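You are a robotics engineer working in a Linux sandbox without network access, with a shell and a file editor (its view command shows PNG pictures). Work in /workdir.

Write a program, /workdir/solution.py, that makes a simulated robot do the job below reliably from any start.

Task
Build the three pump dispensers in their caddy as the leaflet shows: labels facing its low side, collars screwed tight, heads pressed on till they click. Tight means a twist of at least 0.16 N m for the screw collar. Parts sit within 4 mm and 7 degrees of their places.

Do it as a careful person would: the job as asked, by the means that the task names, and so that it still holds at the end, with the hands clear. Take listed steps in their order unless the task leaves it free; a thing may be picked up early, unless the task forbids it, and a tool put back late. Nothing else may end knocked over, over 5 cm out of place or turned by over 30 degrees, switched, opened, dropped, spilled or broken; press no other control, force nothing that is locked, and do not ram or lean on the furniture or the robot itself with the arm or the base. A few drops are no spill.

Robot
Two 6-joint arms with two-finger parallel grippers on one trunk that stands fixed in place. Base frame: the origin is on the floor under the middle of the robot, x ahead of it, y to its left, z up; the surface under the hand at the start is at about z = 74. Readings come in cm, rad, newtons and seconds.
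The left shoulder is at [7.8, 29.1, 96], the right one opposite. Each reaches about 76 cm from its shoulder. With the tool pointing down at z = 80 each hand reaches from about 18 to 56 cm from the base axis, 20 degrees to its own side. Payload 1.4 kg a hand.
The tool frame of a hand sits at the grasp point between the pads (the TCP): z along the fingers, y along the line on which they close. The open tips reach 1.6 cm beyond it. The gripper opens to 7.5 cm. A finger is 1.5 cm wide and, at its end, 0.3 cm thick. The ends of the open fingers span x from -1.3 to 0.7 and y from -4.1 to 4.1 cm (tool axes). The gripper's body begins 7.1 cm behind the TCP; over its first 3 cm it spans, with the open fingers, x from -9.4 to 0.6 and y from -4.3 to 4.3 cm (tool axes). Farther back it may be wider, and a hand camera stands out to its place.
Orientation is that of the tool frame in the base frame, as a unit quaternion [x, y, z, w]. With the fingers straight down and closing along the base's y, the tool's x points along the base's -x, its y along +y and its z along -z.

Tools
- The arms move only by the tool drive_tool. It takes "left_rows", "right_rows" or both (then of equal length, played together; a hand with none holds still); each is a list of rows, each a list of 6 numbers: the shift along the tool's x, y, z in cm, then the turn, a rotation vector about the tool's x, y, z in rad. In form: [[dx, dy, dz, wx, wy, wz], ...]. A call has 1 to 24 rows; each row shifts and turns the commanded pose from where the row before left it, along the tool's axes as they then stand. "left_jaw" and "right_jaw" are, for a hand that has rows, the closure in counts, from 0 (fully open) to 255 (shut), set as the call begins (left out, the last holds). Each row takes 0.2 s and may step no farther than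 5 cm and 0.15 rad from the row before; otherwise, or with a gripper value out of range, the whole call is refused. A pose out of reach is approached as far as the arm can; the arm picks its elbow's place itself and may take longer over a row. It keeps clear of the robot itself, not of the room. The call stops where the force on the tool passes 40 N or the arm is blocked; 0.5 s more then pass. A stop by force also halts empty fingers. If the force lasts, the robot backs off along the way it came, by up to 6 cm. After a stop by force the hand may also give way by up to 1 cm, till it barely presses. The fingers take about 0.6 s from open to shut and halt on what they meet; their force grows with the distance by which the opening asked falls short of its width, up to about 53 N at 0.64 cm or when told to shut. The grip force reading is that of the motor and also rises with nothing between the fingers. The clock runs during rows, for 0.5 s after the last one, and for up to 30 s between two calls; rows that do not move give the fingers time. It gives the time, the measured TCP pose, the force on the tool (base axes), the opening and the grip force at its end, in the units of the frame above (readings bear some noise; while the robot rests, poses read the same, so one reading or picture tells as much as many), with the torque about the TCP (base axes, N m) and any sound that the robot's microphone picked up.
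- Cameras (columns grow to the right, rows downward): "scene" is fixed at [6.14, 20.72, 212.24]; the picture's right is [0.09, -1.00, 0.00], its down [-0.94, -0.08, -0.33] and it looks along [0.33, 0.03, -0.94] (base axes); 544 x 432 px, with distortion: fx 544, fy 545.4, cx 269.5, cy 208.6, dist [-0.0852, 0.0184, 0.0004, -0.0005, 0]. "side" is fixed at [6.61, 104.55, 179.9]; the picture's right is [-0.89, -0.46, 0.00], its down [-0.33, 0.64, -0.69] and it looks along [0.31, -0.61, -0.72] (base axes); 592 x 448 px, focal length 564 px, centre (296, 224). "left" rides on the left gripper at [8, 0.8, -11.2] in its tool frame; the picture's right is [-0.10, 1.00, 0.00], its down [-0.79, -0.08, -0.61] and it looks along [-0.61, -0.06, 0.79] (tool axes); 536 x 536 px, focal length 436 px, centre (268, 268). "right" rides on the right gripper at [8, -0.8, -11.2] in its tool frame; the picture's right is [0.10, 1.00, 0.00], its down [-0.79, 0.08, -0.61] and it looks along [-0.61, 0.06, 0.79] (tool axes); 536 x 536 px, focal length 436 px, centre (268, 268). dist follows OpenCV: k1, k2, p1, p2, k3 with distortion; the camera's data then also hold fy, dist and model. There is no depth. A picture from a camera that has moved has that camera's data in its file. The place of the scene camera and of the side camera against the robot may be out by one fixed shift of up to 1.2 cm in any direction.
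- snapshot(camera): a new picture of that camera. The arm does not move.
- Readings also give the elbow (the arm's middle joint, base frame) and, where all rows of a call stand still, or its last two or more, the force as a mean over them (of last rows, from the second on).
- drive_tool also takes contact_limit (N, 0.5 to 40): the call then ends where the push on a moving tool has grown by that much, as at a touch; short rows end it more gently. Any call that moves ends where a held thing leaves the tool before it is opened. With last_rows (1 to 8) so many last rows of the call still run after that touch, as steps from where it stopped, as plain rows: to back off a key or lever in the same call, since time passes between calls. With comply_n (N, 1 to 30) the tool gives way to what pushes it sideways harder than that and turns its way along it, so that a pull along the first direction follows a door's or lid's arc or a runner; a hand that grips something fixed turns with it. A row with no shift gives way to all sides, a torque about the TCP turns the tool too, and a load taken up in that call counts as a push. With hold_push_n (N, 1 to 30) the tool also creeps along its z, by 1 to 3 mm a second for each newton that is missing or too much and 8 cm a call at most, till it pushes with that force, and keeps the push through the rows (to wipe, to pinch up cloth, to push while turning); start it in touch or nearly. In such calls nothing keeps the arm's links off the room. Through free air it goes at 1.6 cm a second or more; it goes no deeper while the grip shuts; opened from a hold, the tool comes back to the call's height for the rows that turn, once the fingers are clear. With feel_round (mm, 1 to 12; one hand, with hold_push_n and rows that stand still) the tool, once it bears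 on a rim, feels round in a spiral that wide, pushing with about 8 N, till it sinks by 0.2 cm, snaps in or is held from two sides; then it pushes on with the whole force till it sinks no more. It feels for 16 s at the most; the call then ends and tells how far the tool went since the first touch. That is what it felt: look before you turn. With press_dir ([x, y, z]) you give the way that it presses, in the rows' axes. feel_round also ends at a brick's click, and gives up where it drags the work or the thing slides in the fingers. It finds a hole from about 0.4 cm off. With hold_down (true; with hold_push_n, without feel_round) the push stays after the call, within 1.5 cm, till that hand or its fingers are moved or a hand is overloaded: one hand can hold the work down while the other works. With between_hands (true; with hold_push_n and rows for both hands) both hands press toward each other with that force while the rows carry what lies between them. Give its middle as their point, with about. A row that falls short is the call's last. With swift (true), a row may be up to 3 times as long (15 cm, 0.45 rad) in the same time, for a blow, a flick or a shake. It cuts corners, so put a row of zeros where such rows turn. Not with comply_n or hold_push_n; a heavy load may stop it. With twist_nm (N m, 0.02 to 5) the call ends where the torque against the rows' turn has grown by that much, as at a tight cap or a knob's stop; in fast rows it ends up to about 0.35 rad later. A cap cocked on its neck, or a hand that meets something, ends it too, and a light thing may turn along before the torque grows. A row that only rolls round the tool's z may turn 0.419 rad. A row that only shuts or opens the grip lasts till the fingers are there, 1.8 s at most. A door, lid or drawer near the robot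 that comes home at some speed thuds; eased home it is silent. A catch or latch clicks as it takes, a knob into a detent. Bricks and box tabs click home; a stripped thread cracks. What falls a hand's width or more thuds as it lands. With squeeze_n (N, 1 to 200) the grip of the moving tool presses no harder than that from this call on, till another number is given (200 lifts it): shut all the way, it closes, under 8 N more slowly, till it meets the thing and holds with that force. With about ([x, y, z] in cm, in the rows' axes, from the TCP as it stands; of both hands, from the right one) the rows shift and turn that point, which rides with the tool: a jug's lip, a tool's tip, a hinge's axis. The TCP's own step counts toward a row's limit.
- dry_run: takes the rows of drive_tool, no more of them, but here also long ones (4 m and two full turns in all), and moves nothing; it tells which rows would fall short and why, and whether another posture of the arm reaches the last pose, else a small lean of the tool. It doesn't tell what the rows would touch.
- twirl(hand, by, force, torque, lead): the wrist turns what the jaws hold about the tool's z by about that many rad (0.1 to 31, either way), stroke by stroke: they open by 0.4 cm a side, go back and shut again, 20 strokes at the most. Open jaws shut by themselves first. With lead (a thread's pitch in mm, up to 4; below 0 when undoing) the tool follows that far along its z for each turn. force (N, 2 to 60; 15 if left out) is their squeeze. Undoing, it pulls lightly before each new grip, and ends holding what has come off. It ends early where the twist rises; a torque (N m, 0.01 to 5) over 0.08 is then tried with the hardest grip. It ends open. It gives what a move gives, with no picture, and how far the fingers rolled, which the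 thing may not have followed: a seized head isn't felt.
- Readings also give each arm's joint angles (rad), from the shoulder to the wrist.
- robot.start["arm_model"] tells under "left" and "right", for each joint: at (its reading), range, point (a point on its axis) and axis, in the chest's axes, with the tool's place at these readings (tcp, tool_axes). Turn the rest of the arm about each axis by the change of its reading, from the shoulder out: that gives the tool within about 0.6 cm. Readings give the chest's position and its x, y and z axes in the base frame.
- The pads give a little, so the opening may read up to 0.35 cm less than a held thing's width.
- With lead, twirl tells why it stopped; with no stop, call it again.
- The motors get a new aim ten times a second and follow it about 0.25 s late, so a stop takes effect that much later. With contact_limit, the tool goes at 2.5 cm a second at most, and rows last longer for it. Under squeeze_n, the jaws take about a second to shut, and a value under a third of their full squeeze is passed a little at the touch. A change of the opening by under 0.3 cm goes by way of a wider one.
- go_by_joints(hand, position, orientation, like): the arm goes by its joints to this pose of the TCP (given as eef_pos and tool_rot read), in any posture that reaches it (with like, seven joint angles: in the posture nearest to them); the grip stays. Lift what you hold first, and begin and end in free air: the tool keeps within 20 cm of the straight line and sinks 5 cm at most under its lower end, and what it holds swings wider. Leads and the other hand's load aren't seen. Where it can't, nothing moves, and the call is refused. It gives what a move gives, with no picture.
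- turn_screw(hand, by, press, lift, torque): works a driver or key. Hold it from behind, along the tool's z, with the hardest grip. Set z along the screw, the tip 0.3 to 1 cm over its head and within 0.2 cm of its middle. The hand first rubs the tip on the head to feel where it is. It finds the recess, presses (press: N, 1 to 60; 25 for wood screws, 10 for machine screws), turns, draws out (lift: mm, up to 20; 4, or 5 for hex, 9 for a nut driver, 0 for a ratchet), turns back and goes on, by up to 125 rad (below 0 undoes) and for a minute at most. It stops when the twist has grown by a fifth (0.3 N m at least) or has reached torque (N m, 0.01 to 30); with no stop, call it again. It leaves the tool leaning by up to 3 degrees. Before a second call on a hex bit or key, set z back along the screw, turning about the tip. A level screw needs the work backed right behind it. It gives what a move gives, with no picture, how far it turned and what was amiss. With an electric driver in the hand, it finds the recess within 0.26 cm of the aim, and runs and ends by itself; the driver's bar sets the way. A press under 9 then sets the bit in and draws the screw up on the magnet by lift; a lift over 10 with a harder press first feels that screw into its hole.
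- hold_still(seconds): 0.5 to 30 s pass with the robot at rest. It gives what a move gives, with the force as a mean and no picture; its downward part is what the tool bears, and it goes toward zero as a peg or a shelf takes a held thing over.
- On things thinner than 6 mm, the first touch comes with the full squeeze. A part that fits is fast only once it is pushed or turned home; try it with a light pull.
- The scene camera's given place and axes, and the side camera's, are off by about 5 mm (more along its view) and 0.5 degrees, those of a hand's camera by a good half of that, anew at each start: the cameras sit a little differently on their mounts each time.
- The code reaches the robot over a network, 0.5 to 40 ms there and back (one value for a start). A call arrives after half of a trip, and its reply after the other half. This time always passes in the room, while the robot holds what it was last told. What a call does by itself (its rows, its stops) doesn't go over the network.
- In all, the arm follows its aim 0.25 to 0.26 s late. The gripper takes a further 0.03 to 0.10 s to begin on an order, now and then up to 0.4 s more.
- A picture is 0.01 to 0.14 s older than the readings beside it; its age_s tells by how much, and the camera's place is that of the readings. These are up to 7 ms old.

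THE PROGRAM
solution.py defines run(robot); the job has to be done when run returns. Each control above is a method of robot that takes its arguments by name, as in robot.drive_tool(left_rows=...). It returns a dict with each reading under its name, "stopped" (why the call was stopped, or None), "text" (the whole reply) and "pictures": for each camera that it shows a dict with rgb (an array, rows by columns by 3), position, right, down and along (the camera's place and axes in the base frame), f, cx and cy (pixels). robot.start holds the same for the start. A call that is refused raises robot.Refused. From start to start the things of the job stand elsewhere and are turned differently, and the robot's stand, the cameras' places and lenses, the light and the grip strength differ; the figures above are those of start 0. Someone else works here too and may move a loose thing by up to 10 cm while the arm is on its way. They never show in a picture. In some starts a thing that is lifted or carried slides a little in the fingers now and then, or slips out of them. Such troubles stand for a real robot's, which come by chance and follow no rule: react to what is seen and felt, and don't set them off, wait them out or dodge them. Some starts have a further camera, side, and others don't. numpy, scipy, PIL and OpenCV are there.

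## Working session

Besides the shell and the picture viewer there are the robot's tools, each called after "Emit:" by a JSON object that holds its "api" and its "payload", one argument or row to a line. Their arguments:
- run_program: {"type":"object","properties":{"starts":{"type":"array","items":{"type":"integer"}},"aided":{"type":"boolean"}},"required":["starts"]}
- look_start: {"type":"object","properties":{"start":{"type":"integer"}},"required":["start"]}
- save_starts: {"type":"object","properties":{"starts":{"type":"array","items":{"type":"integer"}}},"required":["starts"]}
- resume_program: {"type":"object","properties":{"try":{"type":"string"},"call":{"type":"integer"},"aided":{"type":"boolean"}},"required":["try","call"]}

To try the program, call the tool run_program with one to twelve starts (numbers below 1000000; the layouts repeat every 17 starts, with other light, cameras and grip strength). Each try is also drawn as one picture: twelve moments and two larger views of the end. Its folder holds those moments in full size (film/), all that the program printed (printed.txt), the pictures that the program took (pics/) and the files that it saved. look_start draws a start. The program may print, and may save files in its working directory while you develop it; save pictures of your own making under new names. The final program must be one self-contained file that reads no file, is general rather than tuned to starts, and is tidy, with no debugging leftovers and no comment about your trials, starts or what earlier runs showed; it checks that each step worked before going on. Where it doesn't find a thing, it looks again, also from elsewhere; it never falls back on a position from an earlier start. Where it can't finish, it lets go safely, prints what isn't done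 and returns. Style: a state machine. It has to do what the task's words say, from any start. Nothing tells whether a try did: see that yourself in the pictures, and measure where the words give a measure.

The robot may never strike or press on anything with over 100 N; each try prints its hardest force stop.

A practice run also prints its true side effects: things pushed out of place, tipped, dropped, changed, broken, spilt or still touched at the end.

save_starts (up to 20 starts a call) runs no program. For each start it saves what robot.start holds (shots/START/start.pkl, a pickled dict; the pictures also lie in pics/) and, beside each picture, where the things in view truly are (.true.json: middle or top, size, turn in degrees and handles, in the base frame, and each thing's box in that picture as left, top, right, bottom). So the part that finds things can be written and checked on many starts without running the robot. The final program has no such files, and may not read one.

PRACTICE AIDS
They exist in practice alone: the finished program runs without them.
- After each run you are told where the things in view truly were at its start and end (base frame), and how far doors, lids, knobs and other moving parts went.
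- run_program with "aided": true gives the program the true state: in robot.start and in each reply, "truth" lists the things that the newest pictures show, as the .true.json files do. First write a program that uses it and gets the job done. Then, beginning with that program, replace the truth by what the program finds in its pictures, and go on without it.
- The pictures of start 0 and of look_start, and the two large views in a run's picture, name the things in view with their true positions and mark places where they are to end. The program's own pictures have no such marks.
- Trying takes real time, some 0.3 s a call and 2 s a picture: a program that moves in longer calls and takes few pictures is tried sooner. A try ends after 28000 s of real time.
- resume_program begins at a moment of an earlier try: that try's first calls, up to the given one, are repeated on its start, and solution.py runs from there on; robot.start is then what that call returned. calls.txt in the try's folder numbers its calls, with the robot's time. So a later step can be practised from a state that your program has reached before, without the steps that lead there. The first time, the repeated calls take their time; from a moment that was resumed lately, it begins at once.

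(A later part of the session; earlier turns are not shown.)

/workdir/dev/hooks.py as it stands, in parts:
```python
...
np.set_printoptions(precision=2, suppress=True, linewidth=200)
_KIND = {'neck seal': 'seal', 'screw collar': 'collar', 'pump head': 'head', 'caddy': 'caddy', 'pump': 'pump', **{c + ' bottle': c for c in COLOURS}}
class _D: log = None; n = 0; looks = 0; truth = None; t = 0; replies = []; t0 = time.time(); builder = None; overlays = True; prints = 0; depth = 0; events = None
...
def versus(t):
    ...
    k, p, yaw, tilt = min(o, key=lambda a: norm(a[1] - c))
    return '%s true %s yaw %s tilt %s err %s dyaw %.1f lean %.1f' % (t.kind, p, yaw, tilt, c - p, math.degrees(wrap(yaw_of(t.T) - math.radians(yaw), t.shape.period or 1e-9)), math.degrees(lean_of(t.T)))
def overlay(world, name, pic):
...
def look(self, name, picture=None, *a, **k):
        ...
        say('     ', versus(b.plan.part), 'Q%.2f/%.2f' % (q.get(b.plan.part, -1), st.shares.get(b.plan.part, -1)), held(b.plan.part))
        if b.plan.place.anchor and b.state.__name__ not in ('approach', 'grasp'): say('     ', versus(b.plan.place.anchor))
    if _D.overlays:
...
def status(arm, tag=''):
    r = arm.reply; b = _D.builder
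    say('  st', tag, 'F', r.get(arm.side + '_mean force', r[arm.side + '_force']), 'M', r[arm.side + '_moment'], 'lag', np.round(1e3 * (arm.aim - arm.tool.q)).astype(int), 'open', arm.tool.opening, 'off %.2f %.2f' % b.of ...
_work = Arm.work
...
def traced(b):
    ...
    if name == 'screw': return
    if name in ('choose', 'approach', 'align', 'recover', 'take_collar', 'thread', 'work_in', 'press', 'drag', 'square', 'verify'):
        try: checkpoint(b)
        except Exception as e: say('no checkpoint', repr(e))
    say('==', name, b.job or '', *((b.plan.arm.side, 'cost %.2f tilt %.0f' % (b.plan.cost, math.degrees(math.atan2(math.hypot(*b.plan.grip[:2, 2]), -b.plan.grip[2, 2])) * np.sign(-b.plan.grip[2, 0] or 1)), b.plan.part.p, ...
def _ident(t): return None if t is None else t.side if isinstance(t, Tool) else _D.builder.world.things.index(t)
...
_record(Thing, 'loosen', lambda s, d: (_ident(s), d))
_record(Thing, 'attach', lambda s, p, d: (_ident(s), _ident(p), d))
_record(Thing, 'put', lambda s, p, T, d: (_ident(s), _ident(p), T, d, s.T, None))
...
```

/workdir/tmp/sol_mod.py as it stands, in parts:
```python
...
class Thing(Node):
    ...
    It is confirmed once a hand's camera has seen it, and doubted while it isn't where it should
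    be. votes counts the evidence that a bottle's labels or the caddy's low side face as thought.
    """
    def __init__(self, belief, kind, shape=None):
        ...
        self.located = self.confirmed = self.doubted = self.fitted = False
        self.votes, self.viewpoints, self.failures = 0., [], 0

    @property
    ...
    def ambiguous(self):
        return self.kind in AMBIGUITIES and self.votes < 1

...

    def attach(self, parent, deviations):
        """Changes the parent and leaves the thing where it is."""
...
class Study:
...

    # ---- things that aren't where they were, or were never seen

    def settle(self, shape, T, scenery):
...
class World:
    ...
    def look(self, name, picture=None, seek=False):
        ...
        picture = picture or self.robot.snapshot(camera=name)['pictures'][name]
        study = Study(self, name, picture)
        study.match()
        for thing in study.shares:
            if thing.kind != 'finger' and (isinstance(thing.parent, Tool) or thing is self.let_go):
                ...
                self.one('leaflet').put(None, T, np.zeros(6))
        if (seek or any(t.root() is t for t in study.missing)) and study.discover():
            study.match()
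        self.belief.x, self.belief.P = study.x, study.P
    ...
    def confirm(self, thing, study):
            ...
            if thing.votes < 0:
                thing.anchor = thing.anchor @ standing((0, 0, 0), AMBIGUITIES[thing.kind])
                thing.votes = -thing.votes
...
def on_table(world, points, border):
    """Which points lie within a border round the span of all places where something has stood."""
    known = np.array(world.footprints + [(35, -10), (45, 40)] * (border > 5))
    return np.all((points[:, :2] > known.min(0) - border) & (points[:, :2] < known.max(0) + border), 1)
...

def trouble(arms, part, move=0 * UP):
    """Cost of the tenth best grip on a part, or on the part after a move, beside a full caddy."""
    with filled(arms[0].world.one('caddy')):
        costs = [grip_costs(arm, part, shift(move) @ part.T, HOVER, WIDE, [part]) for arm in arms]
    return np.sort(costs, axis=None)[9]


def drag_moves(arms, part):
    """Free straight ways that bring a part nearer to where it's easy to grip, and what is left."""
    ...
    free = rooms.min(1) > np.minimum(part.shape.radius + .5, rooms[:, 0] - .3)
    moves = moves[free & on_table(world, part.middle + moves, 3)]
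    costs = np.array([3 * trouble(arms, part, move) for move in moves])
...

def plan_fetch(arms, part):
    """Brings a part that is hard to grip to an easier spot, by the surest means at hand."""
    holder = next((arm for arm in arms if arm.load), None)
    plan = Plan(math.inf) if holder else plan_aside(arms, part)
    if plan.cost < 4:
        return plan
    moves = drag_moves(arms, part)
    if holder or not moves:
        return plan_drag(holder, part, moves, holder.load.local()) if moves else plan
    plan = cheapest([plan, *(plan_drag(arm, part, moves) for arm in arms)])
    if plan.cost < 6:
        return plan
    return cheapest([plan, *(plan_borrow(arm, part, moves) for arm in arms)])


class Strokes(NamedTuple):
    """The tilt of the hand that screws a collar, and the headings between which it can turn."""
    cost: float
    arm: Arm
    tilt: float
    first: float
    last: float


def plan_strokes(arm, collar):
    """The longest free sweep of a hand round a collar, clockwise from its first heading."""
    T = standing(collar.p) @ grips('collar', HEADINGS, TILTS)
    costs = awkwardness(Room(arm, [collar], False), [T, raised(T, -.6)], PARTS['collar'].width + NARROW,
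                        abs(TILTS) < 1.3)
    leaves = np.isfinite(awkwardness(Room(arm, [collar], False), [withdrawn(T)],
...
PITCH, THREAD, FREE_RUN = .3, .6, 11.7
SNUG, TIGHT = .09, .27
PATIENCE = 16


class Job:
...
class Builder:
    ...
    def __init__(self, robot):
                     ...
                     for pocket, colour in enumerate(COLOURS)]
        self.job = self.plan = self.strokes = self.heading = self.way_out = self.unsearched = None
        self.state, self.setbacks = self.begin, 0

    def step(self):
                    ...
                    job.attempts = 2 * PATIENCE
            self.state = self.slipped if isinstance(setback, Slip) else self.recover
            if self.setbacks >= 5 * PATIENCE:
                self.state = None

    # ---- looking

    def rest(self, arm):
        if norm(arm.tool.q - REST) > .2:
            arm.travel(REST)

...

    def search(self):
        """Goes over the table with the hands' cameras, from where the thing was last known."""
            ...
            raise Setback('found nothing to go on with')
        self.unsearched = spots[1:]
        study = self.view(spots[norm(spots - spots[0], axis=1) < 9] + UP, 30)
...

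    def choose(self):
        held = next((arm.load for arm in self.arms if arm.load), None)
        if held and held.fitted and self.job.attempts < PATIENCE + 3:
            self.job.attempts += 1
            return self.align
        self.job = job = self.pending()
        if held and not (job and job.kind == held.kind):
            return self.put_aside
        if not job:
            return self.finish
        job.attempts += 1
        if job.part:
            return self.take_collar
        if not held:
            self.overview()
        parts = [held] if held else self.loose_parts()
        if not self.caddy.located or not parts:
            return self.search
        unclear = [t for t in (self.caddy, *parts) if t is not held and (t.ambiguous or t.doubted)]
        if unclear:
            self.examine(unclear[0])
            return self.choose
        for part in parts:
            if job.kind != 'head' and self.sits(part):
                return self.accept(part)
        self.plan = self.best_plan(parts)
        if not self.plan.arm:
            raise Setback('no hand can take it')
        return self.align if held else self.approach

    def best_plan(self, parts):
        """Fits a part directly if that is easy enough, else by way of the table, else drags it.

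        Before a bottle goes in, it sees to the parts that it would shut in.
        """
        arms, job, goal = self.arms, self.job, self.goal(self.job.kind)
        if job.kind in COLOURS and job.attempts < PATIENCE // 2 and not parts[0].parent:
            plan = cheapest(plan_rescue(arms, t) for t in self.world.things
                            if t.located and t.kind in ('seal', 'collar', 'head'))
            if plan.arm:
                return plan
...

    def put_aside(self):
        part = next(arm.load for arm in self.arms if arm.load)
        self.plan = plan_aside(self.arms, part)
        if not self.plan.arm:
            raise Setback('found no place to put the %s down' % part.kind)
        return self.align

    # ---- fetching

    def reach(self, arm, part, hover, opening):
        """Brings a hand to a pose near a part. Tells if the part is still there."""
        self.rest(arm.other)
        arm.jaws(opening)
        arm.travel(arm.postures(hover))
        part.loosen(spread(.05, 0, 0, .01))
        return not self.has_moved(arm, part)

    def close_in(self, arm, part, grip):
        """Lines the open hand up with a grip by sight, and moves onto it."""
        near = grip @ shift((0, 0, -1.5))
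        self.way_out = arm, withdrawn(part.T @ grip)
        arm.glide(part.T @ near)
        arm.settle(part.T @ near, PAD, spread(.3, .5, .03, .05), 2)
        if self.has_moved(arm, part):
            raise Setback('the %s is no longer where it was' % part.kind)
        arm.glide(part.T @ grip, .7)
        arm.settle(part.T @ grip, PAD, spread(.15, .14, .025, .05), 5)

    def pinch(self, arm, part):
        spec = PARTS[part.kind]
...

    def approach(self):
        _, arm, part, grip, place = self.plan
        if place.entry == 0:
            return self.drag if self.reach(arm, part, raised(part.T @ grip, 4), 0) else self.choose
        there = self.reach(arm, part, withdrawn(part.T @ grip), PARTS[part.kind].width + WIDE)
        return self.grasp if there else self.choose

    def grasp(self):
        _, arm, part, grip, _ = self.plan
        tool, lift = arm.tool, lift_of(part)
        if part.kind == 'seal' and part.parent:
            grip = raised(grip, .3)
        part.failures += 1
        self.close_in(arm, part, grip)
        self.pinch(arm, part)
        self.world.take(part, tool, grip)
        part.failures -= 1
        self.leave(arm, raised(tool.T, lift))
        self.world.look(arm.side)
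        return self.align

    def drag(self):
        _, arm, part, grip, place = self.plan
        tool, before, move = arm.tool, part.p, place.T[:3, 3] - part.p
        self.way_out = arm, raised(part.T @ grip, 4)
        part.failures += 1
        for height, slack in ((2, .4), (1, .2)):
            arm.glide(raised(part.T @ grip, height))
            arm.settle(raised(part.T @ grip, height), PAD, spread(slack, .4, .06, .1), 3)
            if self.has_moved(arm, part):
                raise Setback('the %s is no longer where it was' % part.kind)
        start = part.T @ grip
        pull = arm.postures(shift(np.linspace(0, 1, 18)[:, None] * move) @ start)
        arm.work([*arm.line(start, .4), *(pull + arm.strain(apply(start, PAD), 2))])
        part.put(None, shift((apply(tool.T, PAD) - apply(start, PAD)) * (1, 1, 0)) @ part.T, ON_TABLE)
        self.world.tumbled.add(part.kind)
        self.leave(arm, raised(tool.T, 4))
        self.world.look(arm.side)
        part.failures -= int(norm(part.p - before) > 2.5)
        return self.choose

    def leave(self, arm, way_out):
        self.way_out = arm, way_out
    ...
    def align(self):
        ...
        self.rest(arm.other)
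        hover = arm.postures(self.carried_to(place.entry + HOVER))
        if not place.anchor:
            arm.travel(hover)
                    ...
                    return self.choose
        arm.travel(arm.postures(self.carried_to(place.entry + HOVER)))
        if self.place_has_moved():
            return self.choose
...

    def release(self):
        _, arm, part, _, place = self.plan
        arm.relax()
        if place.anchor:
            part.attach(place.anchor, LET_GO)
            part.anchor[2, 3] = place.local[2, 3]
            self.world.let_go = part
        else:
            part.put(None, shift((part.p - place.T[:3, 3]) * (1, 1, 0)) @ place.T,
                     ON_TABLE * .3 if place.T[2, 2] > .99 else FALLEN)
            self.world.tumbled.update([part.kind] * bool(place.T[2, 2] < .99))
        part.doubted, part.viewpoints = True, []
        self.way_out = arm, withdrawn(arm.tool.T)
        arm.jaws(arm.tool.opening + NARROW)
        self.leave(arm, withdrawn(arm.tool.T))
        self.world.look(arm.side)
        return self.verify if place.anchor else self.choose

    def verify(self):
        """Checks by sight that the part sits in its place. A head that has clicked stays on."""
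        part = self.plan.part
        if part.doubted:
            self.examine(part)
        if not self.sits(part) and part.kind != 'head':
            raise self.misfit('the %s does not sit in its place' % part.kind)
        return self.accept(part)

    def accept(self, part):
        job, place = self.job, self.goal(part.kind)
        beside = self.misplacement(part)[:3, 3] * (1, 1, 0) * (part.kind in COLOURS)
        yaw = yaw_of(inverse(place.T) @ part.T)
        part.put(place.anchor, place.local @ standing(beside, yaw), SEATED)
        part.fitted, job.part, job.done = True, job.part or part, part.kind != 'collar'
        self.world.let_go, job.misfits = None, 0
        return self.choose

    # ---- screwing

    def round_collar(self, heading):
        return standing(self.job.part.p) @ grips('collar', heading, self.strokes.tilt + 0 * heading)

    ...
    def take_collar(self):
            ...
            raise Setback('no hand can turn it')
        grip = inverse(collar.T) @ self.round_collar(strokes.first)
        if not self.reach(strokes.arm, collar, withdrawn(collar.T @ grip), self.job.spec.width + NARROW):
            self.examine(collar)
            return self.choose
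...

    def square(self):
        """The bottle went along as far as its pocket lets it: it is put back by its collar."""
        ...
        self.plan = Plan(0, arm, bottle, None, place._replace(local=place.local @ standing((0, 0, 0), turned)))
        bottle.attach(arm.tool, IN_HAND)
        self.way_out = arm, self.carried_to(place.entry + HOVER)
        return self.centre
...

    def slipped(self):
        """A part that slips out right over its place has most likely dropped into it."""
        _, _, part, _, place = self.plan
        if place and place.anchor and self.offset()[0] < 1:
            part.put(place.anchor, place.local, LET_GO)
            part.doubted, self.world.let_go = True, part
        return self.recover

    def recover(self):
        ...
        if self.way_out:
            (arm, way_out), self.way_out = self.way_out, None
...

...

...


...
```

```bash
cd /workdir && python tmp/score.py runs/017_* runs/016_* | cut -c1-170; grep -c "== search" runs/017_*/log.txt | tr '\n' ' '; cat tmp/t_one.py | head -30; cat tmp/replay.py | head -50
```

```text
017_start17 gr (0.1,0.1) +0 col87.3 head91.8 +1 t1 | br (0.0,0.0) -5 col87.3 head91.8 +13 t1 | bl (-0.1,-0.1) +0 NOCOL NOHEAD
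017_start19 gr (0.1,-0.1) +1 col87.3 head91.8 +2 t0 | br (-0.1,-0.1) -1 col87.3 head91.7 +41 t1 | bl (-0.2,0.2) +2 NOCOL NOHEAD
017_start21 gr (0.3,-0.0) +0 col87.3 head91.8 -1 t0 | br (-0.0,0.1) +1 col87.3 head91.8 -2 t1 | bl (-0.1,-0.1) +2 col87.3 NOHEAD
017_start22 gr (0.1,-0.1) +0 col87.3 head91.8 +0 t1 | br (0.1,0.1) +1 col87.3 NOHEAD | bl (-0.1,-0.1) -2 col87.3 NOHEAD
017_start23 gr (0.1,-0.0) +0 NOCOL NOHEAD | br (-0.1,-0.1) +0 NOCOL NOHEAD | bl (34.6,-11.3) +6 NOCOL NOHEAD
017_start26 gr (0.1,-0.1) +1 col87.3 head91.7 -13 t1 | br (0.0,0.0) -1 col87.3 head91.8 +0 t0 | bl (-0.1,-0.2) +0 col87.3 head91.8 +0 t0
017_start27 gr (57.1,-1.9) -67 NOCOL NOHEAD | br (36.4,16.5) +12 NOCOL NOHEAD | bl (30.3,-5.0) -70 NOCOL NOHEAD
017_start28 gr (0.2,0.0) -1 col87.3 head91.8 +0 t0 | br (-0.1,-0.0) -1 col87.3 head91.8 +2 t0 | bl (-0.2,0.1) -5 col87.3 head91.8 -2 t1
017_start29 gr (0.1,-0.0) +1 col87.3 head91.8 -1 t1 | br (-0.1,-0.1) +1 col87.3 head91.7 +1 t1 | bl (-0.1,-0.0) +2 NOCOL NOHEAD
017_start31 gr (0.0,0.0) +0 col87.3 head91.8 +0 t1 | br (-0.1,-0.0) +1 col87.3 head91.8 +0 t1 | bl (-0.2,-0.0) +2 col87.3 NOHEAD
017_start32 gr (0.1,0.1) +0 col87.3 head91.8 +1 t0 | br (0.1,-0.0) +2 col87.3 head91.8 +0 t0 | bl (-0.1,0.2) +1 col87.3 head91.8 -1 t1
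017_start33 gr (0.0,0.1) +1 col87.3 head91.8 -12 t0 | br (-0.1,0.0) +1 col87.3 head91.8 +0 t0 | bl (-0.3,0.1) -3 col93.5 head91.7 -156 t6
/016_start1 gr (4.0,-31.2) -73 NOCOL NOHEAD | br (-18.7,-7.0) -84 NOCOL NOHEAD | bl (-14.3,-16.3) +44 NOCOL NOHEAD
016_start10 gr (43.1,-19.0) +87 NOCOL NOHEAD | br (31.8,3.1) -14 NOCOL NOHEAD | bl (15.3,-15.9) +83 NOCOL NOHEAD
016_start12 gr (20.3,8.5) +77 NOCOL NOHEAD | br (24.6,-0.8) -32 NOCOL NOHEAD | bl (16.3,17.9) -1 NOCOL NOHEAD
/016_start3 gr (41.6,9.9) +67 NOCOL NOHEAD | br (22.1,18.2) +37 NOCOL NOHEAD | bl (25.9,-9.5) +33 NOCOL NOHEAD
/016_start5 gr (-11.8,3.3) +37 NOCOL NOHEAD | br (-43.4,-3.6) +77 NOCOL NOHEAD | bl (-44.1,5.4) -46 NOCOL NOHEAD
/016_start9 gr (-4.1,-28.0) +19 NOCOL NOHEAD | br (3.4,-48.3) +72 NOCOL NOHEAD | bl (0.6,-32.0) -87 NOCOL NOHEAD
runs/017_start17/log.txt:0 runs/017_start19/log.txt:103 runs/017_start21/log.txt:0 runs/017_start22/log.txt:0 runs/017_start23/log.txt:0 runs/017_start26/log.txt:0 runs/017_start27/log.txt:15 runs/017_start28/log.txt:0 runs/017_start29/log.txt:28 runs/017_start31/log.txt:0 runs/017_start32/log.txt:0 runs/017_start33/log.txt:0 """t_one.py run checkpoint call: colour maps of one picture, with the belief of a checkpoint"""
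import ck
from replay import *
run,c,n=sys.argv[1],int(sys.argv[2]),int(sys.argv[3])
b=ck.load(run,c);w=b.world;R=records(run);name=R[n][1]['camera'];pic=decode(R[n][2]['pictures'][name])
st=S.Study(w,name,pic);print(w.table_colours);st.match();print({t.kind:round(float(q),2) for t,q in st.qualities.items()})
p=st.photo
m=np.dstack([p.map(k) for k in (sys.argv[4:] or ['table','dark','rack'])])*255
cv2.imwrite('tmp/m.png',np.hstack([np.clip(p.image[:,:,::-1]*170,0,255),m]).astype(np.uint8))
"""Runs the present perception over the events of a recorded run."""
from lib import *
from rec import records
class Robot:
    def __init__(s,start): s.start=start
def decode(p): return {**p,'rgb':cv2.imdecode(p['rgb'],1)} if p['rgb'].ndim<3 else p
MID={'seal':(0,0,.64),'pump':(0,0,-3.6),'caddy':(0,0,3.1),'collar':(0,0,1.1),'head':(0,-1.55,1.1)}
def err(t,truth):
    c=S.apply(t.T,MID.get(t.kind,(0,0,6.1)));o=[a for a in truth if KIND.get(a['name'])==t.kind]
    if not o: return np.full(3,np.nan)
    return c-min((np.array(a['centre'],float) for a in o),key=lambda p:np.linalg.norm(p-c))
def events(run):
    f=open(f'/workdir/runs/{run}/events.pkl','rb');E=[]
    try:
        while 1: E.append(pickle.load(f))
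    except (EOFError,pickle.UnpicklingError): return E[0] if isinstance(E[0],list) else E
def replay(run,upto=9999,hook=None,skip=None):
    R=records(run);E=events(run)
    w=S.World(Robot(R[0]));truth=R[0].get('truth')
    get=lambda i:None if i is None else w.tools[i] if isinstance(i,str) else w.things[i]
    for n,state,op,*a in E:
        if n>upto: break
        if op=='update': w.tools[a[0]].update(*a[1:])
        elif op=='look':
            n+=not a[1]
            if n>=len(R): break
            if skip and skip(n,state,a[0]): continue
            pic=R[0]['pictures'][a[0]] if a[1] else decode(R[n][2]['pictures'][a[0]])
            if n: truth=R[n][2].get('truth',truth)
            st=w.look(a[0],pic,a[2])
            if hook: hook(w,n,state,a[0],pic,st,truth)
        elif op=='lose': w.lose(get(a[0]))
        elif op=='loosen': get(a[0]).loosen(a[1])
        elif op=='attach':
            t=get(a[0]);t.attach(get(a[1]),a[2])
            if state=='release': t.anchor[2,3]=S.PARTS[t.kind].seat or S.CADDY_FLOOR;w.let_go=t
        elif op=='take': w.take(get(a[0]),get(a[1]),a[2])
        elif op=='put':
            t,p,T,d,before,grip=get(a[0]),get(a[1]),*a[2:]
            if isinstance(p,S.Tool): w.take(t,p,grip)
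            elif p is None: t.put(None,S.shift((t.p-before[:3,3])*(1,1,0))@T,d)
            else:
                e=S.inverse(p.T)@t.T
                t.put(p,T if p.kind!='caddy' else S.standing((e[0,3],e[1,3],T[2,3]),S.yaw_of(e)),d);t.fitted=True;w.let_go=None
    return w
```

```bash
cd /workdir/tmp && cat > e11.py <<'E'
from ed import *
# ---- plans
rep('* (border > 5))','* (border > 10))')
rep('on_table(world, part.middle + moves, 3)]','on_table(world, part.middle + moves, 6)]')
between('def trouble','def drag_moves','''def trouble(arms, part, move=0 * UP):
    """Cost of the tenth best grip on a part, or on the part after a move."""
    return np.sort([grip_costs(arm, part, shift(move) @ part.T, HOVER, WIDE, [part])
                    for arm in arms], axis=None)[9]


''')
between('def plan_fetch','class Strokes','''def plan_fetch(arms, part):
    """Brings a part that is hard to grip to an easier spot, by the surest means at hand."""
    holder = next((arm for arm in arms if arm.load), None)
    plan = Plan(math.inf) if holder else plan_aside(arms, part)
    moves = drag_moves(arms, part) if plan.cost > 4 and trouble(arms, part) > 3 else []
    if not moves:
        return plan
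    if holder:
        return plan_drag(holder, part, moves, holder.load.local())
    plan = cheapest([plan, *(plan_drag(arm, part, moves) for arm in arms)])
    if plan.cost < 5:
        return plan
    return cheapest([plan, *(plan_borrow(arm, part, moves) for arm in arms)])


def plan_nudge(arm, bottle, short):
    """Sets a bottle nearer with fingers that fall short of their usual grip on its neck."""
    way = (arm.tool.base.p - bottle.p) * (1, 1, 0)
    T, nearer = (shift(length * way / norm(way)) @ bottle.T for length in (short, 6))
    if room_round(arm.world, apply(nearer, [UP, 9 * UP]), bottle).min() < 4:
        return Plan(math.inf)
    costs = sum(grip_costs(arm, bottle, at, HOVER, WIDE, [bottle]) for at in (T, nearer))
    k = np.unravel_index(costs.argmin(), costs.shape)
    return Plan(costs[k] + 8 * short, arm, bottle,
                inverse(bottle.T) @ T @ grips(bottle.kind, HEADINGS[k], TILTS[k]),
                Place(None, nearer, .5))


''')
# ---- belief
rep('''        self.votes, self.viewpoints, self.failures = 0., [], 0
''','''        self.votes, self.viewpoints, self.failures, self.errands = 0., [], 0, 0
''')
rep("return self.kind in AMBIGUITIES and self.votes < 1","return self.kind in (*AMBIGUITIES, 'head') and self.votes < 1")
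rep('''    be. votes counts the evidence that a bottle's labels or the caddy's low side face as thought.''',
'''    be. votes counts the evidence that its labels, its low side or its nozzle face as thought.''')
rep('''    def attach(self, parent, deviations):''','''    def spin(self, angle, doubt=0.):
        """Turns it about its own axis."""
        self.anchor = self.anchor @ standing((0, 0, 0), angle)
        way = np.r_[0, 0, 0, doubt * self.anchor[:3, 2]]
        self.belief.P[self.cells, self.cells] += np.outer(way, way)

    def attach(self, parent, deviations):''')
rep("thing.anchor = thing.anchor @ standing((0, 0, 0), AMBIGUITIES[thing.kind])","thing.spin(AMBIGUITIES[thing.kind])")
# ---- world
rep('''    # ---- things that aren't where they were, or were never seen
''','''    def find_nozzle(self, head):
        """Turns a head so that its nozzle lies on the darkest bar round it. Tells if it did."""
        view, T, yaws = self.view, head.at(self.x), np.radians(np.arange(-180, 180, 2))
        bar = np.linspace((0, -1.8, 1.66), (0, -3.8, 1.66), 8) @ np.swapaxes(turn(2, yaws), 1, 2)
        eye, points = apply(inverse(T), view.p), bar.reshape(-1, 3)
        shown = ~self.scenery(self.bodies).hides(apply(T, points), 'dark', head)
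        for piece in head.shape.pieces[:2]:
            shown &= np.isinf(piece.hit(eye, points - eye, .3))
        shown, pixels = shown.reshape(len(yaws), -1), view.project(apply(T, bar))
        across = (pixels[:, -1:] - pixels[:, :1])[..., ::-1] * (1, -1)
        across *= .75 * view.scale(T[:3, 3]) / (norm(across, axis=2, keepdims=True) + 1e-9)
        left, middle, right = (sample(self.photo.map('dark'), pixels + k * across) for k in (-1, 0, 1))
        scores = (shown * (middle - np.maximum(left, right))).sum(1) / np.maximum(shown.sum(1), 5)
        if scores.max() < .4:
            head.votes *= shown[len(yaws) // 2].sum() < 5
            return False
        best = yaws[(scores - .02 * abs(yaws)).argmax()]
        peak = np.maximum(scores - .6 * scores.max(), 0) * (abs(wrap(yaws - best)) < .3) + 1e-9
        yaw, head.votes = best + peak @ wrap(yaws - best) / peak.sum(), 1.
        if abs(yaw) > .06:
            head.spin(yaw, .1)
        return abs(yaw) > .06

    def fit(self):
        """Matches the outlines, and once more if a close view shows a head turned otherwise."""
        self.match()
        heads = [t for t in self.shares if t.kind == 'head' and self.camera.parent]
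        if any([self.find_nozzle(head) for head in heads]):
            self.match()

    # ---- things that aren't where they were, or were never seen
''')
rep('''        study = Study(self, name, picture)
        study.match()
''','''        study = Study(self, name, picture)
        study.fit()
''')
rep('''and study.discover():
            study.match()''','''and study.discover():
            study.fit()''')
# ---- task
rep('SNUG, TIGHT = .09, .27\nPATIENCE = 16\n','SNUG, TIGHT = .09, .27\nPOCKET_PLAY, RAKE_STROKE = .13, 5.5\nPATIENCE = 16\n')
rep('''        self.job = self.plan = self.strokes = self.heading = self.way_out = self.unsearched = None
        self.state, self.setbacks = self.begin, 0
''','''        self.job = self.plan = self.strokes = self.heading = self.way_out = self.taken = None
        self.wanted = self.unsearched = None
        self.state, self.setbacks, self.gathering = self.begin, 0, True
''')
between("            self.state = self.slipped if","    # ---- looking","""            self.state = self.slipped if isinstance(setback, Slip) else self.recover
            if self.setbacks >= 5 * PATIENCE:
                self.state = self.give_up if self.setbacks == 5 * PATIENCE else None

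    @property
    def held(self):
        return next((arm.load for arm in self.arms if arm.load), None)

""")
between('    def search(self):','        self.unsearched = spots[1:]','''    def seek(self, thing):
        """Starts a search from where a thing was last known."""
        spots = table_spots(self.world, 5., 16)
        hint = thing.p if thing.p.any() else (40, 10, TABLE)
        self.wanted, self.unsearched = thing, spots[np.argsort(norm((spots - hint)[:, :2], axis=1))]
        self.world.tumbled.update([thing.kind] * bool(self.job.attempts > 1))
        return self.search

    def search(self):
        """Goes over the table with the hands' cameras."""
        spots = self.unsearched
        if self.wanted.located:
            return self.choose
        if not len(spots):
            self.job.attempts += PATIENCE // 4
            raise Setback('found no %s' % self.wanted.kind)
''')
between('    def choose(self):','    def put_aside','''    def choose(self):
        held = self.held
        if held and held.fitted and self.job.attempts < PATIENCE + 3:
            self.job.attempts += 1
            return self.align
        self.job = job = self.pending()
        if job and self.gathering and (not held or held.kind == 'pump'):
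            return self.gather
        if held and not (job and job.kind == held.kind):
            return self.put_aside
        if not job:
            return self.finish
        job.attempts += 1
        if job.part:
            return self.take_collar if job.kind == 'collar' else self.trim
        if not held:
            self.overview()
        parts = [held] if held else self.loose_parts()
        if not self.caddy.located or not parts:
            return self.seek(next(t for t in (self.caddy, *self.world.all(job.kind)) if not t.located))
        unclear = [t for t in (self.caddy, *parts) if t is not held and (t.ambiguous or t.doubted)]
        if unclear:
            self.examine(unclear[0])
            return self.choose
        for part in parts:
            if job.kind != 'head' and self.sits(part):
                return self.accept(part)
        self.plan = self.best_plan(parts)
        if not self.plan.arm:
            self.gathering = not held
            for part in parts:
                part.doubted = not held
            raise Setback('no hand can take it')
        return self.align if held else self.approach

    def best_plan(self, parts):
        """Fits a part directly if that is easy enough, else by way of another place."""
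        arms, job, goal = self.arms, self.job, self.goal(self.job.kind)
        places = {arm: place_costs(arm, parts[0], goal) for arm in arms}
        picks = {part: {arm: pick_costs(arm, part) for arm in arms} for part in parts}
        plan = cheapest(best_carry(arm, part, picks[part][arm], goal, places[arm])
                        for arm in arms for part in parts)
        if self.held and job.misfits % 6 == 5:
            plan = plan._replace(cost=plan.cost + 30)
        if plan.cost > 7:
            plan = cheapest([plan, *(plan_relay(arms, part, picks[part], goal, places) for part in parts)])
        if not plan.arm and job.kind in COLOURS and not parts[0].parent:
            plan = cheapest(plan_nudge(arm, parts[0], short) for arm in arms for short in (.5, .8, 1.1))
        return plan

    def gather(self):
        """Brings forward the small parts that would be hard to grip beside the full caddy."""
        small = [t for t in self.world.things if t.kind in ('seal', 'collar', 'head')
                 and t.root() is t and t.errands < PATIENCE]
        with filled(self.caddy):
            parts = [t for t in small if not t.located or trouble(self.arms, t) > 3]
        for part in sorted(parts, key=lambda t: t.located and trouble(self.arms, t)):
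            if not part.located:
                part.errands += PATIENCE // 2
                return self.seek(part)
            if part.doubted or part.ambiguous or not part.confirmed:
                part.errands += .5
                self.examine(part)
                return self.choose
            self.plan = plan_fetch(self.arms, part)
            part.errands += 1 if self.plan.arm or self.held else 4
            if self.plan.arm:
                return self.approach
        self.gathering = bool(self.held)
        return self.put_aside if self.held else self.choose

''')
between('    def put_aside','    def close_in','''    def put_aside(self):
        part, self.plan = self.held, plan_aside(self.arms, self.held)
        if not self.plan.arm:
            raise Setback('found no place to put the %s down' % part.kind)
        return self.align

    # ---- fetching

    def reach(self, arm, part, hover, opening):
        """Brings a hand to a pose near a part. Tells if the part is still there."""
        self.rest(arm.other)
        if not arm.load:
            arm.jaws(opening)
        arm.travel(arm.postures(hover))
        part.loosen(spread(.05, 0, 0, .01))
        return not self.has_moved(arm, part)

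    def preview(self, arm, points, hover):
        """Turns the hand's camera on points that it won't show from a pose. Tells if it did."""
        posture = arm.postures(hover)
        view = arm.view_from(posture)
        if view.inside(view.project(points)).all():
            return False
        _, posture = best_view(arm, points, 18, near=posture)
        if posture is not None:
            arm.travel(posture)
        return posture is not None

''')
between('    def approach(self):','    def leave','''    def approach(self):
        _, arm, part, grip, place = self.plan
        if place.entry:
            there = self.reach(arm, part, withdrawn(part.T @ grip), PARTS[part.kind].width + WIDE)
            return self.grasp if there else self.choose
        self.rest(arm.other)
        if self.preview(arm, apply(part.T, ring(1, 2)[::5]), self.beside(4)) and self.has_moved(arm, part):
            return self.choose
        return self.drag if self.reach(arm, part, self.beside(4), 0) else self.choose

    def grasp(self):
        _, arm, part, grip, place = self.plan
        tool, lift = arm.tool, lift_of(part)
        if part.kind == 'seal' and part.parent:
            grip = raised(grip, .3)
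        part.failures += 1
        self.close_in(arm, part, grip)
        self.pinch(arm, part)
        self.taken = part, Place(part.parent, part.local(), lift)
        self.world.take(part, tool, grip)
        part.failures -= 1
        self.leave(arm, raised(tool.T, lift))
        self.world.look(arm.side)
        return self.choose if self.gathering and part.kind == 'pump' else self.align

    def beside(self, height):
        """The tool's pose at a height over the start of a drag."""
        _, arm, part, grip, _ = self.plan
        return shift(part.p + height * UP) @ grip @ (inverse(arm.load.local()) if arm.load else np.eye(4))

    def drag(self):
        """Draws a part with the fingers, or pushes it by a short stroke with a pump's tube."""
        _, arm, part, _, place = self.plan
        tool, before, move, pump = arm.tool, part.p, place.T[:3, 3] - part.p, arm.load
        point = apply(pump.local(), PUMP_TIP * UP) if pump else PAD
        self.way_out = arm, self.beside(4)
        part.failures += 1
        for height, slack in ((2, .4), (1, .2)):
            arm.glide(self.beside(height))
            arm.settle(self.beside(height), point, spread(slack, .4, .06, .1), 3)
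            if self.has_moved(arm, part):
                raise Setback('the %s is no longer where it was' % part.kind)
        start, slack = self.beside(0), (RAKE_GAP - .3) * bool(pump) * move / norm(move)
        if pump:
            move = move * min(1, RAKE_STROKE / norm(move)) + slack
            arm.glide(start)
            arm.settle(start, point, spread(.15, .2, .06, .1), 4)
        pull = arm.postures(shift(np.linspace(0, 1, 18)[:, None] * move) @ start)
        arm.work([*arm.line(start, .4), *(pull + arm.strain(apply(start, PAD), 0 if pump else 2))])
        moved = apply(tool.T, point) - apply(start, point) - slack
        part.put(None, shift(moved * (1, 1, 0)) @ part.T, ON_TABLE)
        part.doubted, part.votes, part.viewpoints = True, 0., []
        self.world.tumbled.add(part.kind)
        self.leave(arm, raised(tool.T, 4))
        self.examine(part)
        part.failures -= int(norm(part.p - before) > 2)
        return self.choose

''')
between('        hover = arm.postures(self.carried_to(place.entry + HOVER))\n        if not place.anchor','        arm.travel(arm.postures(self.carried_to(place.entry + HOVER)))\n        if self.place_has','''        hover = self.carried_to(place.entry + HOVER)
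        if not place.anchor:
            arm.travel(arm.postures(hover))
            self.world.look(arm.side, seek=True)
            return self.set_down
        marks = apply(place.anchor.T, ring(9.5, 2.5)[::5])
        if place.anchor is not self.caddy and self.preview(arm, marks, hover) and self.place_has_moved():
            return self.choose
''')
between('    def release(self):','    # ---- screwing','''    def release(self):
        _, arm, part, _, place = self.plan
        arm.relax()
        if place.anchor:
            part.attach(place.anchor, LET_GO)
            part.anchor[2, 3] = place.local[2, 3]
            place.anchor.loosen(spread(0, 0, 0, .04 * (part.kind == 'head')))
            self.world.let_go = part
        else:
            part.put(None, shift((part.p - place.T[:3, 3]) * (1, 1, 0)) @ place.T,
                     ON_TABLE * .3 if place.T[2, 2] > .99 else FALLEN)
            self.world.tumbled.update([part.kind] * bool(place.T[2, 2] < .99))
        part.doubted, part.viewpoints = True, []
        for head in {part, self.job.part} & {*self.world.all('head')}:
            head.votes = 0.
        self.way_out = arm, withdrawn(arm.tool.T)
        arm.jaws(arm.tool.opening + NARROW)
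        self.leave(arm, withdrawn(arm.tool.T))
        self.world.look(arm.side)
        if place.anchor and place.anchor.kind != 'rack':
            return self.verify
        self.job.misfits = 0
        return self.choose

    def verify(self):
        """Checks by sight that the part sits in its place. A head that has clicked stays on."""
        part = self.plan.part
        if part.kind == 'head':
            self.job.part, part.fitted = part, True
        for thing in (part, self.job.part or part):
            if thing.doubted or thing.ambiguous:
                self.examine(thing)
        if not self.sits(part) and part.kind != 'head':
            raise self.misfit('the %s does not sit in its place' % part.kind)
        return self.accept(part)

    def accept(self, part):
        job, place = self.job, self.goal(part.kind)
        beside = self.misplacement(part)[:3, 3] * (1, 1, 0) * (part.kind in COLOURS)
        yaw = yaw_of(inverse(place.T) @ part.T)
        part.put(place.anchor, place.local @ standing(beside, yaw), SEATED)
        part.fitted, job.part, job.done = True, job.part or part, part.kind != 'collar'
        if job.kind == 'head':
            job.done = max(map(abs, self.askew())) < .065 + .003 * job.attempts
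        self.world.let_go, job.misfits = None, 0
        self.gathering = job.kind not in ('collar', 'head')
        return self.choose

''')
rep('''        grip = inverse(collar.T) @ self.round_collar(strokes.first)
''','''        grip = inverse(collar.T) @ self.round_collar(strokes.first)
        self.plan = Plan(strokes.cost, strokes.arm, collar, grip)
''')
between('    def square(self):','        arm.relax()','''    # ---- setting straight

    def askew(self):
        """By how much the job's head and its bottle are turned from the caddy's low side."""
        return [yaw_of(self.misplacement(thing)) for thing in (self.job.part, self.job.part.parent)]

    def trim(self):
        """Turns a head on its stem until it points the way of the label.

        The bottle goes along until it meets the walls of its pocket.
        """
        head = self.job.part
        if head.doubted or head.ambiguous:
            self.examine(head)
            return self.accept(head)
        bottle, (nozzle, label) = head.parent, self.askew()
        end = -math.copysign(POCKET_PLAY, nozzle - label) if abs(nozzle - label) > .04 else label
        angle = np.clip(end - nozzle, -.7, .7) * (end != label)
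        costs = np.array([sum(grip_costs(arm, head, head.T @ standing((0, 0, 0), yaw), 1, NARROW, [head])
                              for yaw in (0, angle)) + 3 * (TILTS - .1) ** 2 for arm in self.arms])
        if np.isinf(costs.min()):
            raise Setback('no hand can turn it')
        side, *k = np.unravel_index(costs.argmin(), costs.shape)
        arm, grip = self.arms[side], grips('head', HEADINGS[tuple(k)], TILTS[tuple(k)])
        self.plan = Plan(costs.min(), arm, head, grip)
        if not self.reach(arm, head, withdrawn(head.T @ grip), self.job.spec.width + NARROW):
            return self.choose
        self.close_in(arm, head, grip)
        self.pinch(arm, head)
        before, yaws = arm.tool.T, np.linspace(0, angle, 9)
        arm.work(arm.postures(standing(head.p, yaws) @ shift(-head.p) @ before))
        bottle.spin(end - label)
        head.spin(yaw_of(arm.tool.T @ inverse(before)) - end + label, .1)
        return self.square

    def square(self):
        """The bottle went along as far as its pocket lets it: it is put back by its top."""
        arm, bottle = self.plan.arm, self.job.part.parent
''')
between('    def slipped(self):','    def finish','''    def slipped(self):
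        """A part that slips out over its place, or where it was taken, has most likely dropped in."""
        (part, origin), goal = self.taken, self.plan.place
        foot = part.shape.bottom * UP
        for place in (goal, origin) if self.plan.part is part and goal else (origin,):
            beside = apply(part.T, foot) - apply(place.T, foot)
            if not part.located and norm(beside[:2]) < 1.5 and beside[2] < place.entry + 4:
                part.put(place.anchor, place.local, LET_GO if place.anchor else ON_TABLE)
                part.doubted, self.world.let_go = True, part
        return self.recover

    def recover(self):
        """Takes a hand out of a tight spot. It lets go of anything that it isn't carrying."""
        if self.way_out:
            (arm, way_out), self.way_out = self.way_out, None
            arm.relax()
            if not arm.load and arm.tool.opening > .6:
                arm.jaws(max(arm.tool.opening, self.spec.width + NARROW))
            arm.glide(way_out, 1.)
        return self.choose

    def give_up(self):
        """Lowers what is still in a hand until it rests on something, and lets go."""
        for arm in self.arms:
            if arm.load:
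                height = apply(arm.load.T, arm.load.shape.points)[:, 2].min() - TABLE
                arm.work(arm.line(raised(arm.tool.T, -height), 1.), contact_limit=8)
                arm.jaws(arm.tool.opening + WIDE)
                arm.load.attach(None, FALLEN)
                arm.glide(withdrawn(arm.tool.T))
        return self.finish

''')
E
python e11.py && cd .. && grep -n "plan_rescue\|self.unsearched" src/*.py
```

```text
src/p8_task.py:38:        self.wanted = self.unsearched = None
src/p8_task.py:131:        self.wanted, self.unsearched = thing, spots[np.argsort(norm((spots - hint)[:, :2], axis=1))]
src/p8_task.py:137:        spots = self.unsearched
src/p8_task.py:143:        self.unsearched = spots[1:]
src/p8_task.py:148:            self.unsearched = spots[~seen & (norm(spots - spots[0], axis=1) > 6)]
```

```bash
cd /workdir/tmp && cat > e12.py <<'E'
from ed import *
rep("return self.seek(next(t for t in (self.caddy, *self.world.all(job.kind)) if not t.located))","return self.seek(min(self.caddy, *self.world.all(job.kind), key=lambda t: t.located))")
rep('''        if job.part:
            return self.take_collar if job.kind == 'collar' else self.trim
''','''        if job.part and job.part.fitted:
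            return self.take_collar if job.kind == 'collar' else self.trim
        job.part = None
''')
rep('''        bottle.attach(arm.tool, IN_HAND)
''','''        self.taken = bottle, self.plan.place
        bottle.attach(arm.tool, IN_HAND)
''')
s=open('/workdir/dev/hooks.py').read()
s=s.replace("if b.plan.place.anchor and b.state","if b.plan.place and b.plan.place.anchor and b.state")
s=s.replace("% b.offset() if b.plan and b.plan.part else ''","% b.offset() if b.plan and b.plan.place else ''")
s=s.replace("(b.strokes.arm.side, np.round(b.strokes[2:], 2)) if name == 'square' else '')","(b.strokes.arm.side, np.round(b.strokes[2:], 2)) if name == 'square' and b.job.kind == 'collar' else np.degrees(b.askew()).round(1) if name == 'trim' else '')")
s=s.replace("'drag', 'square', 'verify')","'drag', 'square', 'verify', 'trim', 'gather')")
s=s.replace("b.plan.part.p, '' if b.plan.place.anchor else 'RELAY %s' % b.plan.place.T[:3, 3])","b.plan.part.kind, b.plan.part.p, '' if b.plan.place.anchor else ('RELAY %s' if b.plan.place.entry else 'DRAG %s') % b.plan.place.T[:3, 3])")
s=s.replace("_record(Thing, 'attach'","_record(Thing, 'spin', lambda s, *a: (_ident(s), *a))\n_record(Thing, 'attach'")
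open('/workdir/dev/hooks.py','w').write(s)
s=open('replay.py').read()
s=s.replace("        elif op=='attach':","        elif op=='spin': get(a[0]).spin(*a[1:])\n        elif op=='attach':")
open('replay.py','w').write(s)
E
python e12.py && cat > t_noz.py <<'E'
from replay import *
run=sys.argv[1];E=[]
def hook(w,n,state,name,pic,st,truth):
    if name not in S.SIDES: return
    for t in st.shares:
        if t.kind=='head' and t in st.clear:
            c=S.apply(t.T,MID['head']);a=min([a for a in truth if a['name']=='pump head'],key=lambda a:np.linalg.norm(c-a['centre']),default=None)
            if a and np.linalg.norm(c-a['centre'])<3.5:
                d=math.degrees(S.wrap(S.yaw_of(t.T)-math.radians(a['yaw'])));E.append((d,t.votes))
                if abs(d)>4.5 and t.votes or state=='release' and t is w.let_go: print(n,state,name,'dyaw %.1f'%d,'votes',t.votes,'q %.2f'%st.qualities[t],t.p,'dist %.0f'%np.linalg.norm(st.view.p-t.p))
replay(run,hook=hook);E=np.array(E);print(run,len(E),'voted',E[:,1].mean(),'rms',np.sqrt(np.mean(E[E[:,1]>0,0]**2)))
E
export OMP_NUM_THREADS=1 OPENBLAS_NUM_THREADS=1; (timeout 560 python t_noz.py 017_start19 > a.txt 2>&1 & sleep 2; timeout 560 python t_noz.py 017_start26 > b.txt 2>&1; wait); tail -n 25 a.txt b.txt
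```

```text
==> a.txt <==
810 release left dyaw -0.2 votes 1.0 q 1.00 [51.76 16.92 90.64] dist 20
842 release left dyaw 0.2 votes 1.0 q 1.00 [51.84  9.11 90.59] dist 20
017_start19 91 voted 0.9010989010989011 rms 1.1185276684375791

==> b.txt <==
639 approach left dyaw -105.8 votes 1.0 q 0.47 [34.86 30.43 74.01] dist 20
660 grasp left dyaw 12.1 votes 1.0 q 0.74 [ 34.67 -11.14  75.84] dist 15
663 align left dyaw 14.4 votes 1.0 q 0.67 [48.19 19.72 96.1 ] dist 15
665 align left dyaw 163.7 votes 1.0 q 0.63 [55.63 22.92 94.32] dist 15
681 release left dyaw 1.0 votes 1.0 q 0.96 [56.2  22.93 90.83] dist 19
687 approach left dyaw -88.0 votes 1.0 q 0.51 [34.75 30.37 74.01] dist 20
689 grasp left dyaw -79.3 votes 1.0 q 0.57 [34.74 30.39 74.01] dist 16
693 grasp left dyaw -81.9 votes 1.0 q 0.60 [35.02 30.42 76.86] dist 15
711 release left dyaw 0.3 votes 1.0 q 1.00 [48.25 22.74 90.72] dist 19
719 approach right dyaw -134.5 votes 1.0 q 0.56 [ 53.79 -20.5   73.99] dist 19
721 grasp right dyaw -135.0 votes 1.0 q 0.55 [ 53.81 -20.5   73.99] dist 16
727 grasp right dyaw -135.7 votes 1.0 q 0.84 [ 53.75 -20.3   76.49] dist 15
730 align right dyaw -135.1 votes 1.0 q 0.84 [41.03  6.17 77.1 ] dist 15
770 release left dyaw -0.1 votes 1.0 q 0.98 [40.49 22.32 90.62] dist 20
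017_start26 93 voted 0.967741935483871 rms 38.3277408323126
```

```bash
cd /workdir/tmp && cat > t_noz2.py <<'E'
from replay import *
run=sys.argv[1];want=list(map(int,sys.argv[2:]));ims=[]
def hook(w,n,state,name,pic,st,truth):
    if n not in want: return
    im=overlay(w,name,pic,1)
    for t in st.shares:
        if t.kind=='head': print(n,t.p,'yaw %.0f'%math.degrees(S.yaw_of(t.T)),t.votes,st.qualities.get(t))
    print('  truth',[(a['centre'],a['yaw']) for a in truth if a['name']=='pump head'])
    ims.append(im)
    pickle.dump(w,open('w%d.pkl'%n,'wb'))
replay(run,max(want),hook=hook);cv2.imwrite('m.png',np.hstack(ims))
E
export OMP_NUM_THREADS=1 OPENBLAS_NUM_THREADS=1; timeout 560 python t_noz2.py 017_start26 639 663 719
```

```text
639 [ 34.89 -11.37  74.01] yaw 12 1.0 1.0
639 [34.86 30.43 74.01] yaw 51 1.0 0.46534653465346537
  truth [([35.3, 32.2, 75.1], 157.0), ([52.6, -21.3, 75.1], -44.0), ([35.2, -12.6, 75.1], 12.0)]
663 [48.19 19.72 96.1 ] yaw 166 1.0 0.6744186046511628
  truth [([35.1, 31.9, 75.1], 157.0), ([52.6, -21.3, 75.1], -44.0), ([48.9, 21.6, 96.8], 152.0)]
719 [ 53.79 -20.5   73.99] yaw -179 1.0 0.5555555555555556
  truth [([48.1, 24.5, 91.8], -178.0), ([52.6, -21.3, 75.1], -44.0), ([56.2, 24.9, 91.7], 169.0)]
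```

View /workdir/tmp/m.png

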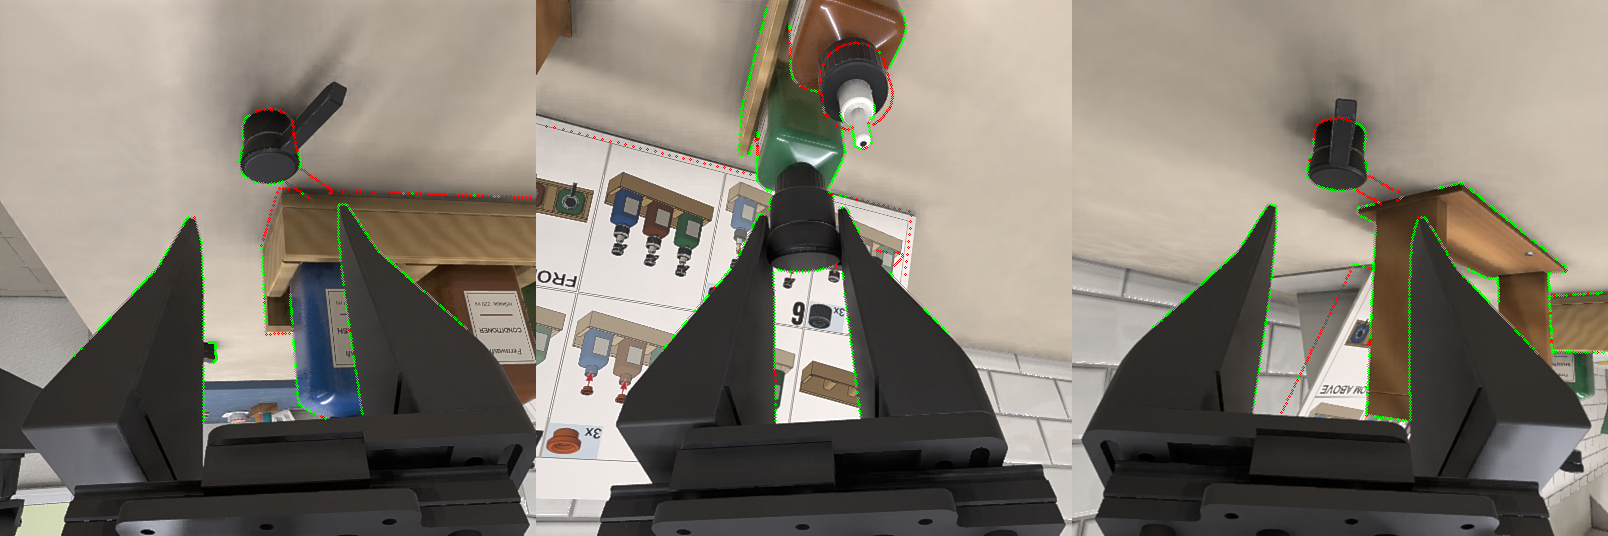

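```bash
cd /workdir/tmp && cat > t_noz3.py <<'E'
from replay import *
run=sys.argv[1];R=records(run)
for n in map(int,sys.argv[2:]):
    w=pickle.load(open('w%d.pkl'%n,'rb'));name=R[n][1]['camera'];pic=decode(R[n][2]['pictures'][name])
    st=S.Study(w,name,pic);st.match()
    for t in list(st.shares):
        if t.kind=='head':
            y=S.yaw_of(t.T);r=st.find_nozzle(t);print(n,t.p,round(math.degrees(y)),r,round(math.degrees(S.yaw_of(t.T))),t.votes)
    cv2.imwrite('m%d.png'%n,st.photo.map('dark')*255)
cv2.imwrite('m.png',np.hstack([cv2.imread('m%s.png'%n) for n in sys.argv[2:]]))
E
export OMP_NUM_THREADS=1 OPENBLAS_NUM_THREADS=1; python t_noz3.py 017_start26 639 719
```

```text
639 [ 34.89 -11.37  74.01] 12 False 12 1.0
639 [34.86 30.43 74.01] 51 False 51 1.0
719 [ 53.79 -20.5   73.99] -179 False -179 1.0[ WARN:0@1.587] global loadsave.cpp:1063 imwrite_ Unsupported depth image for selected encoder is fallbacked to CV_8U.
```

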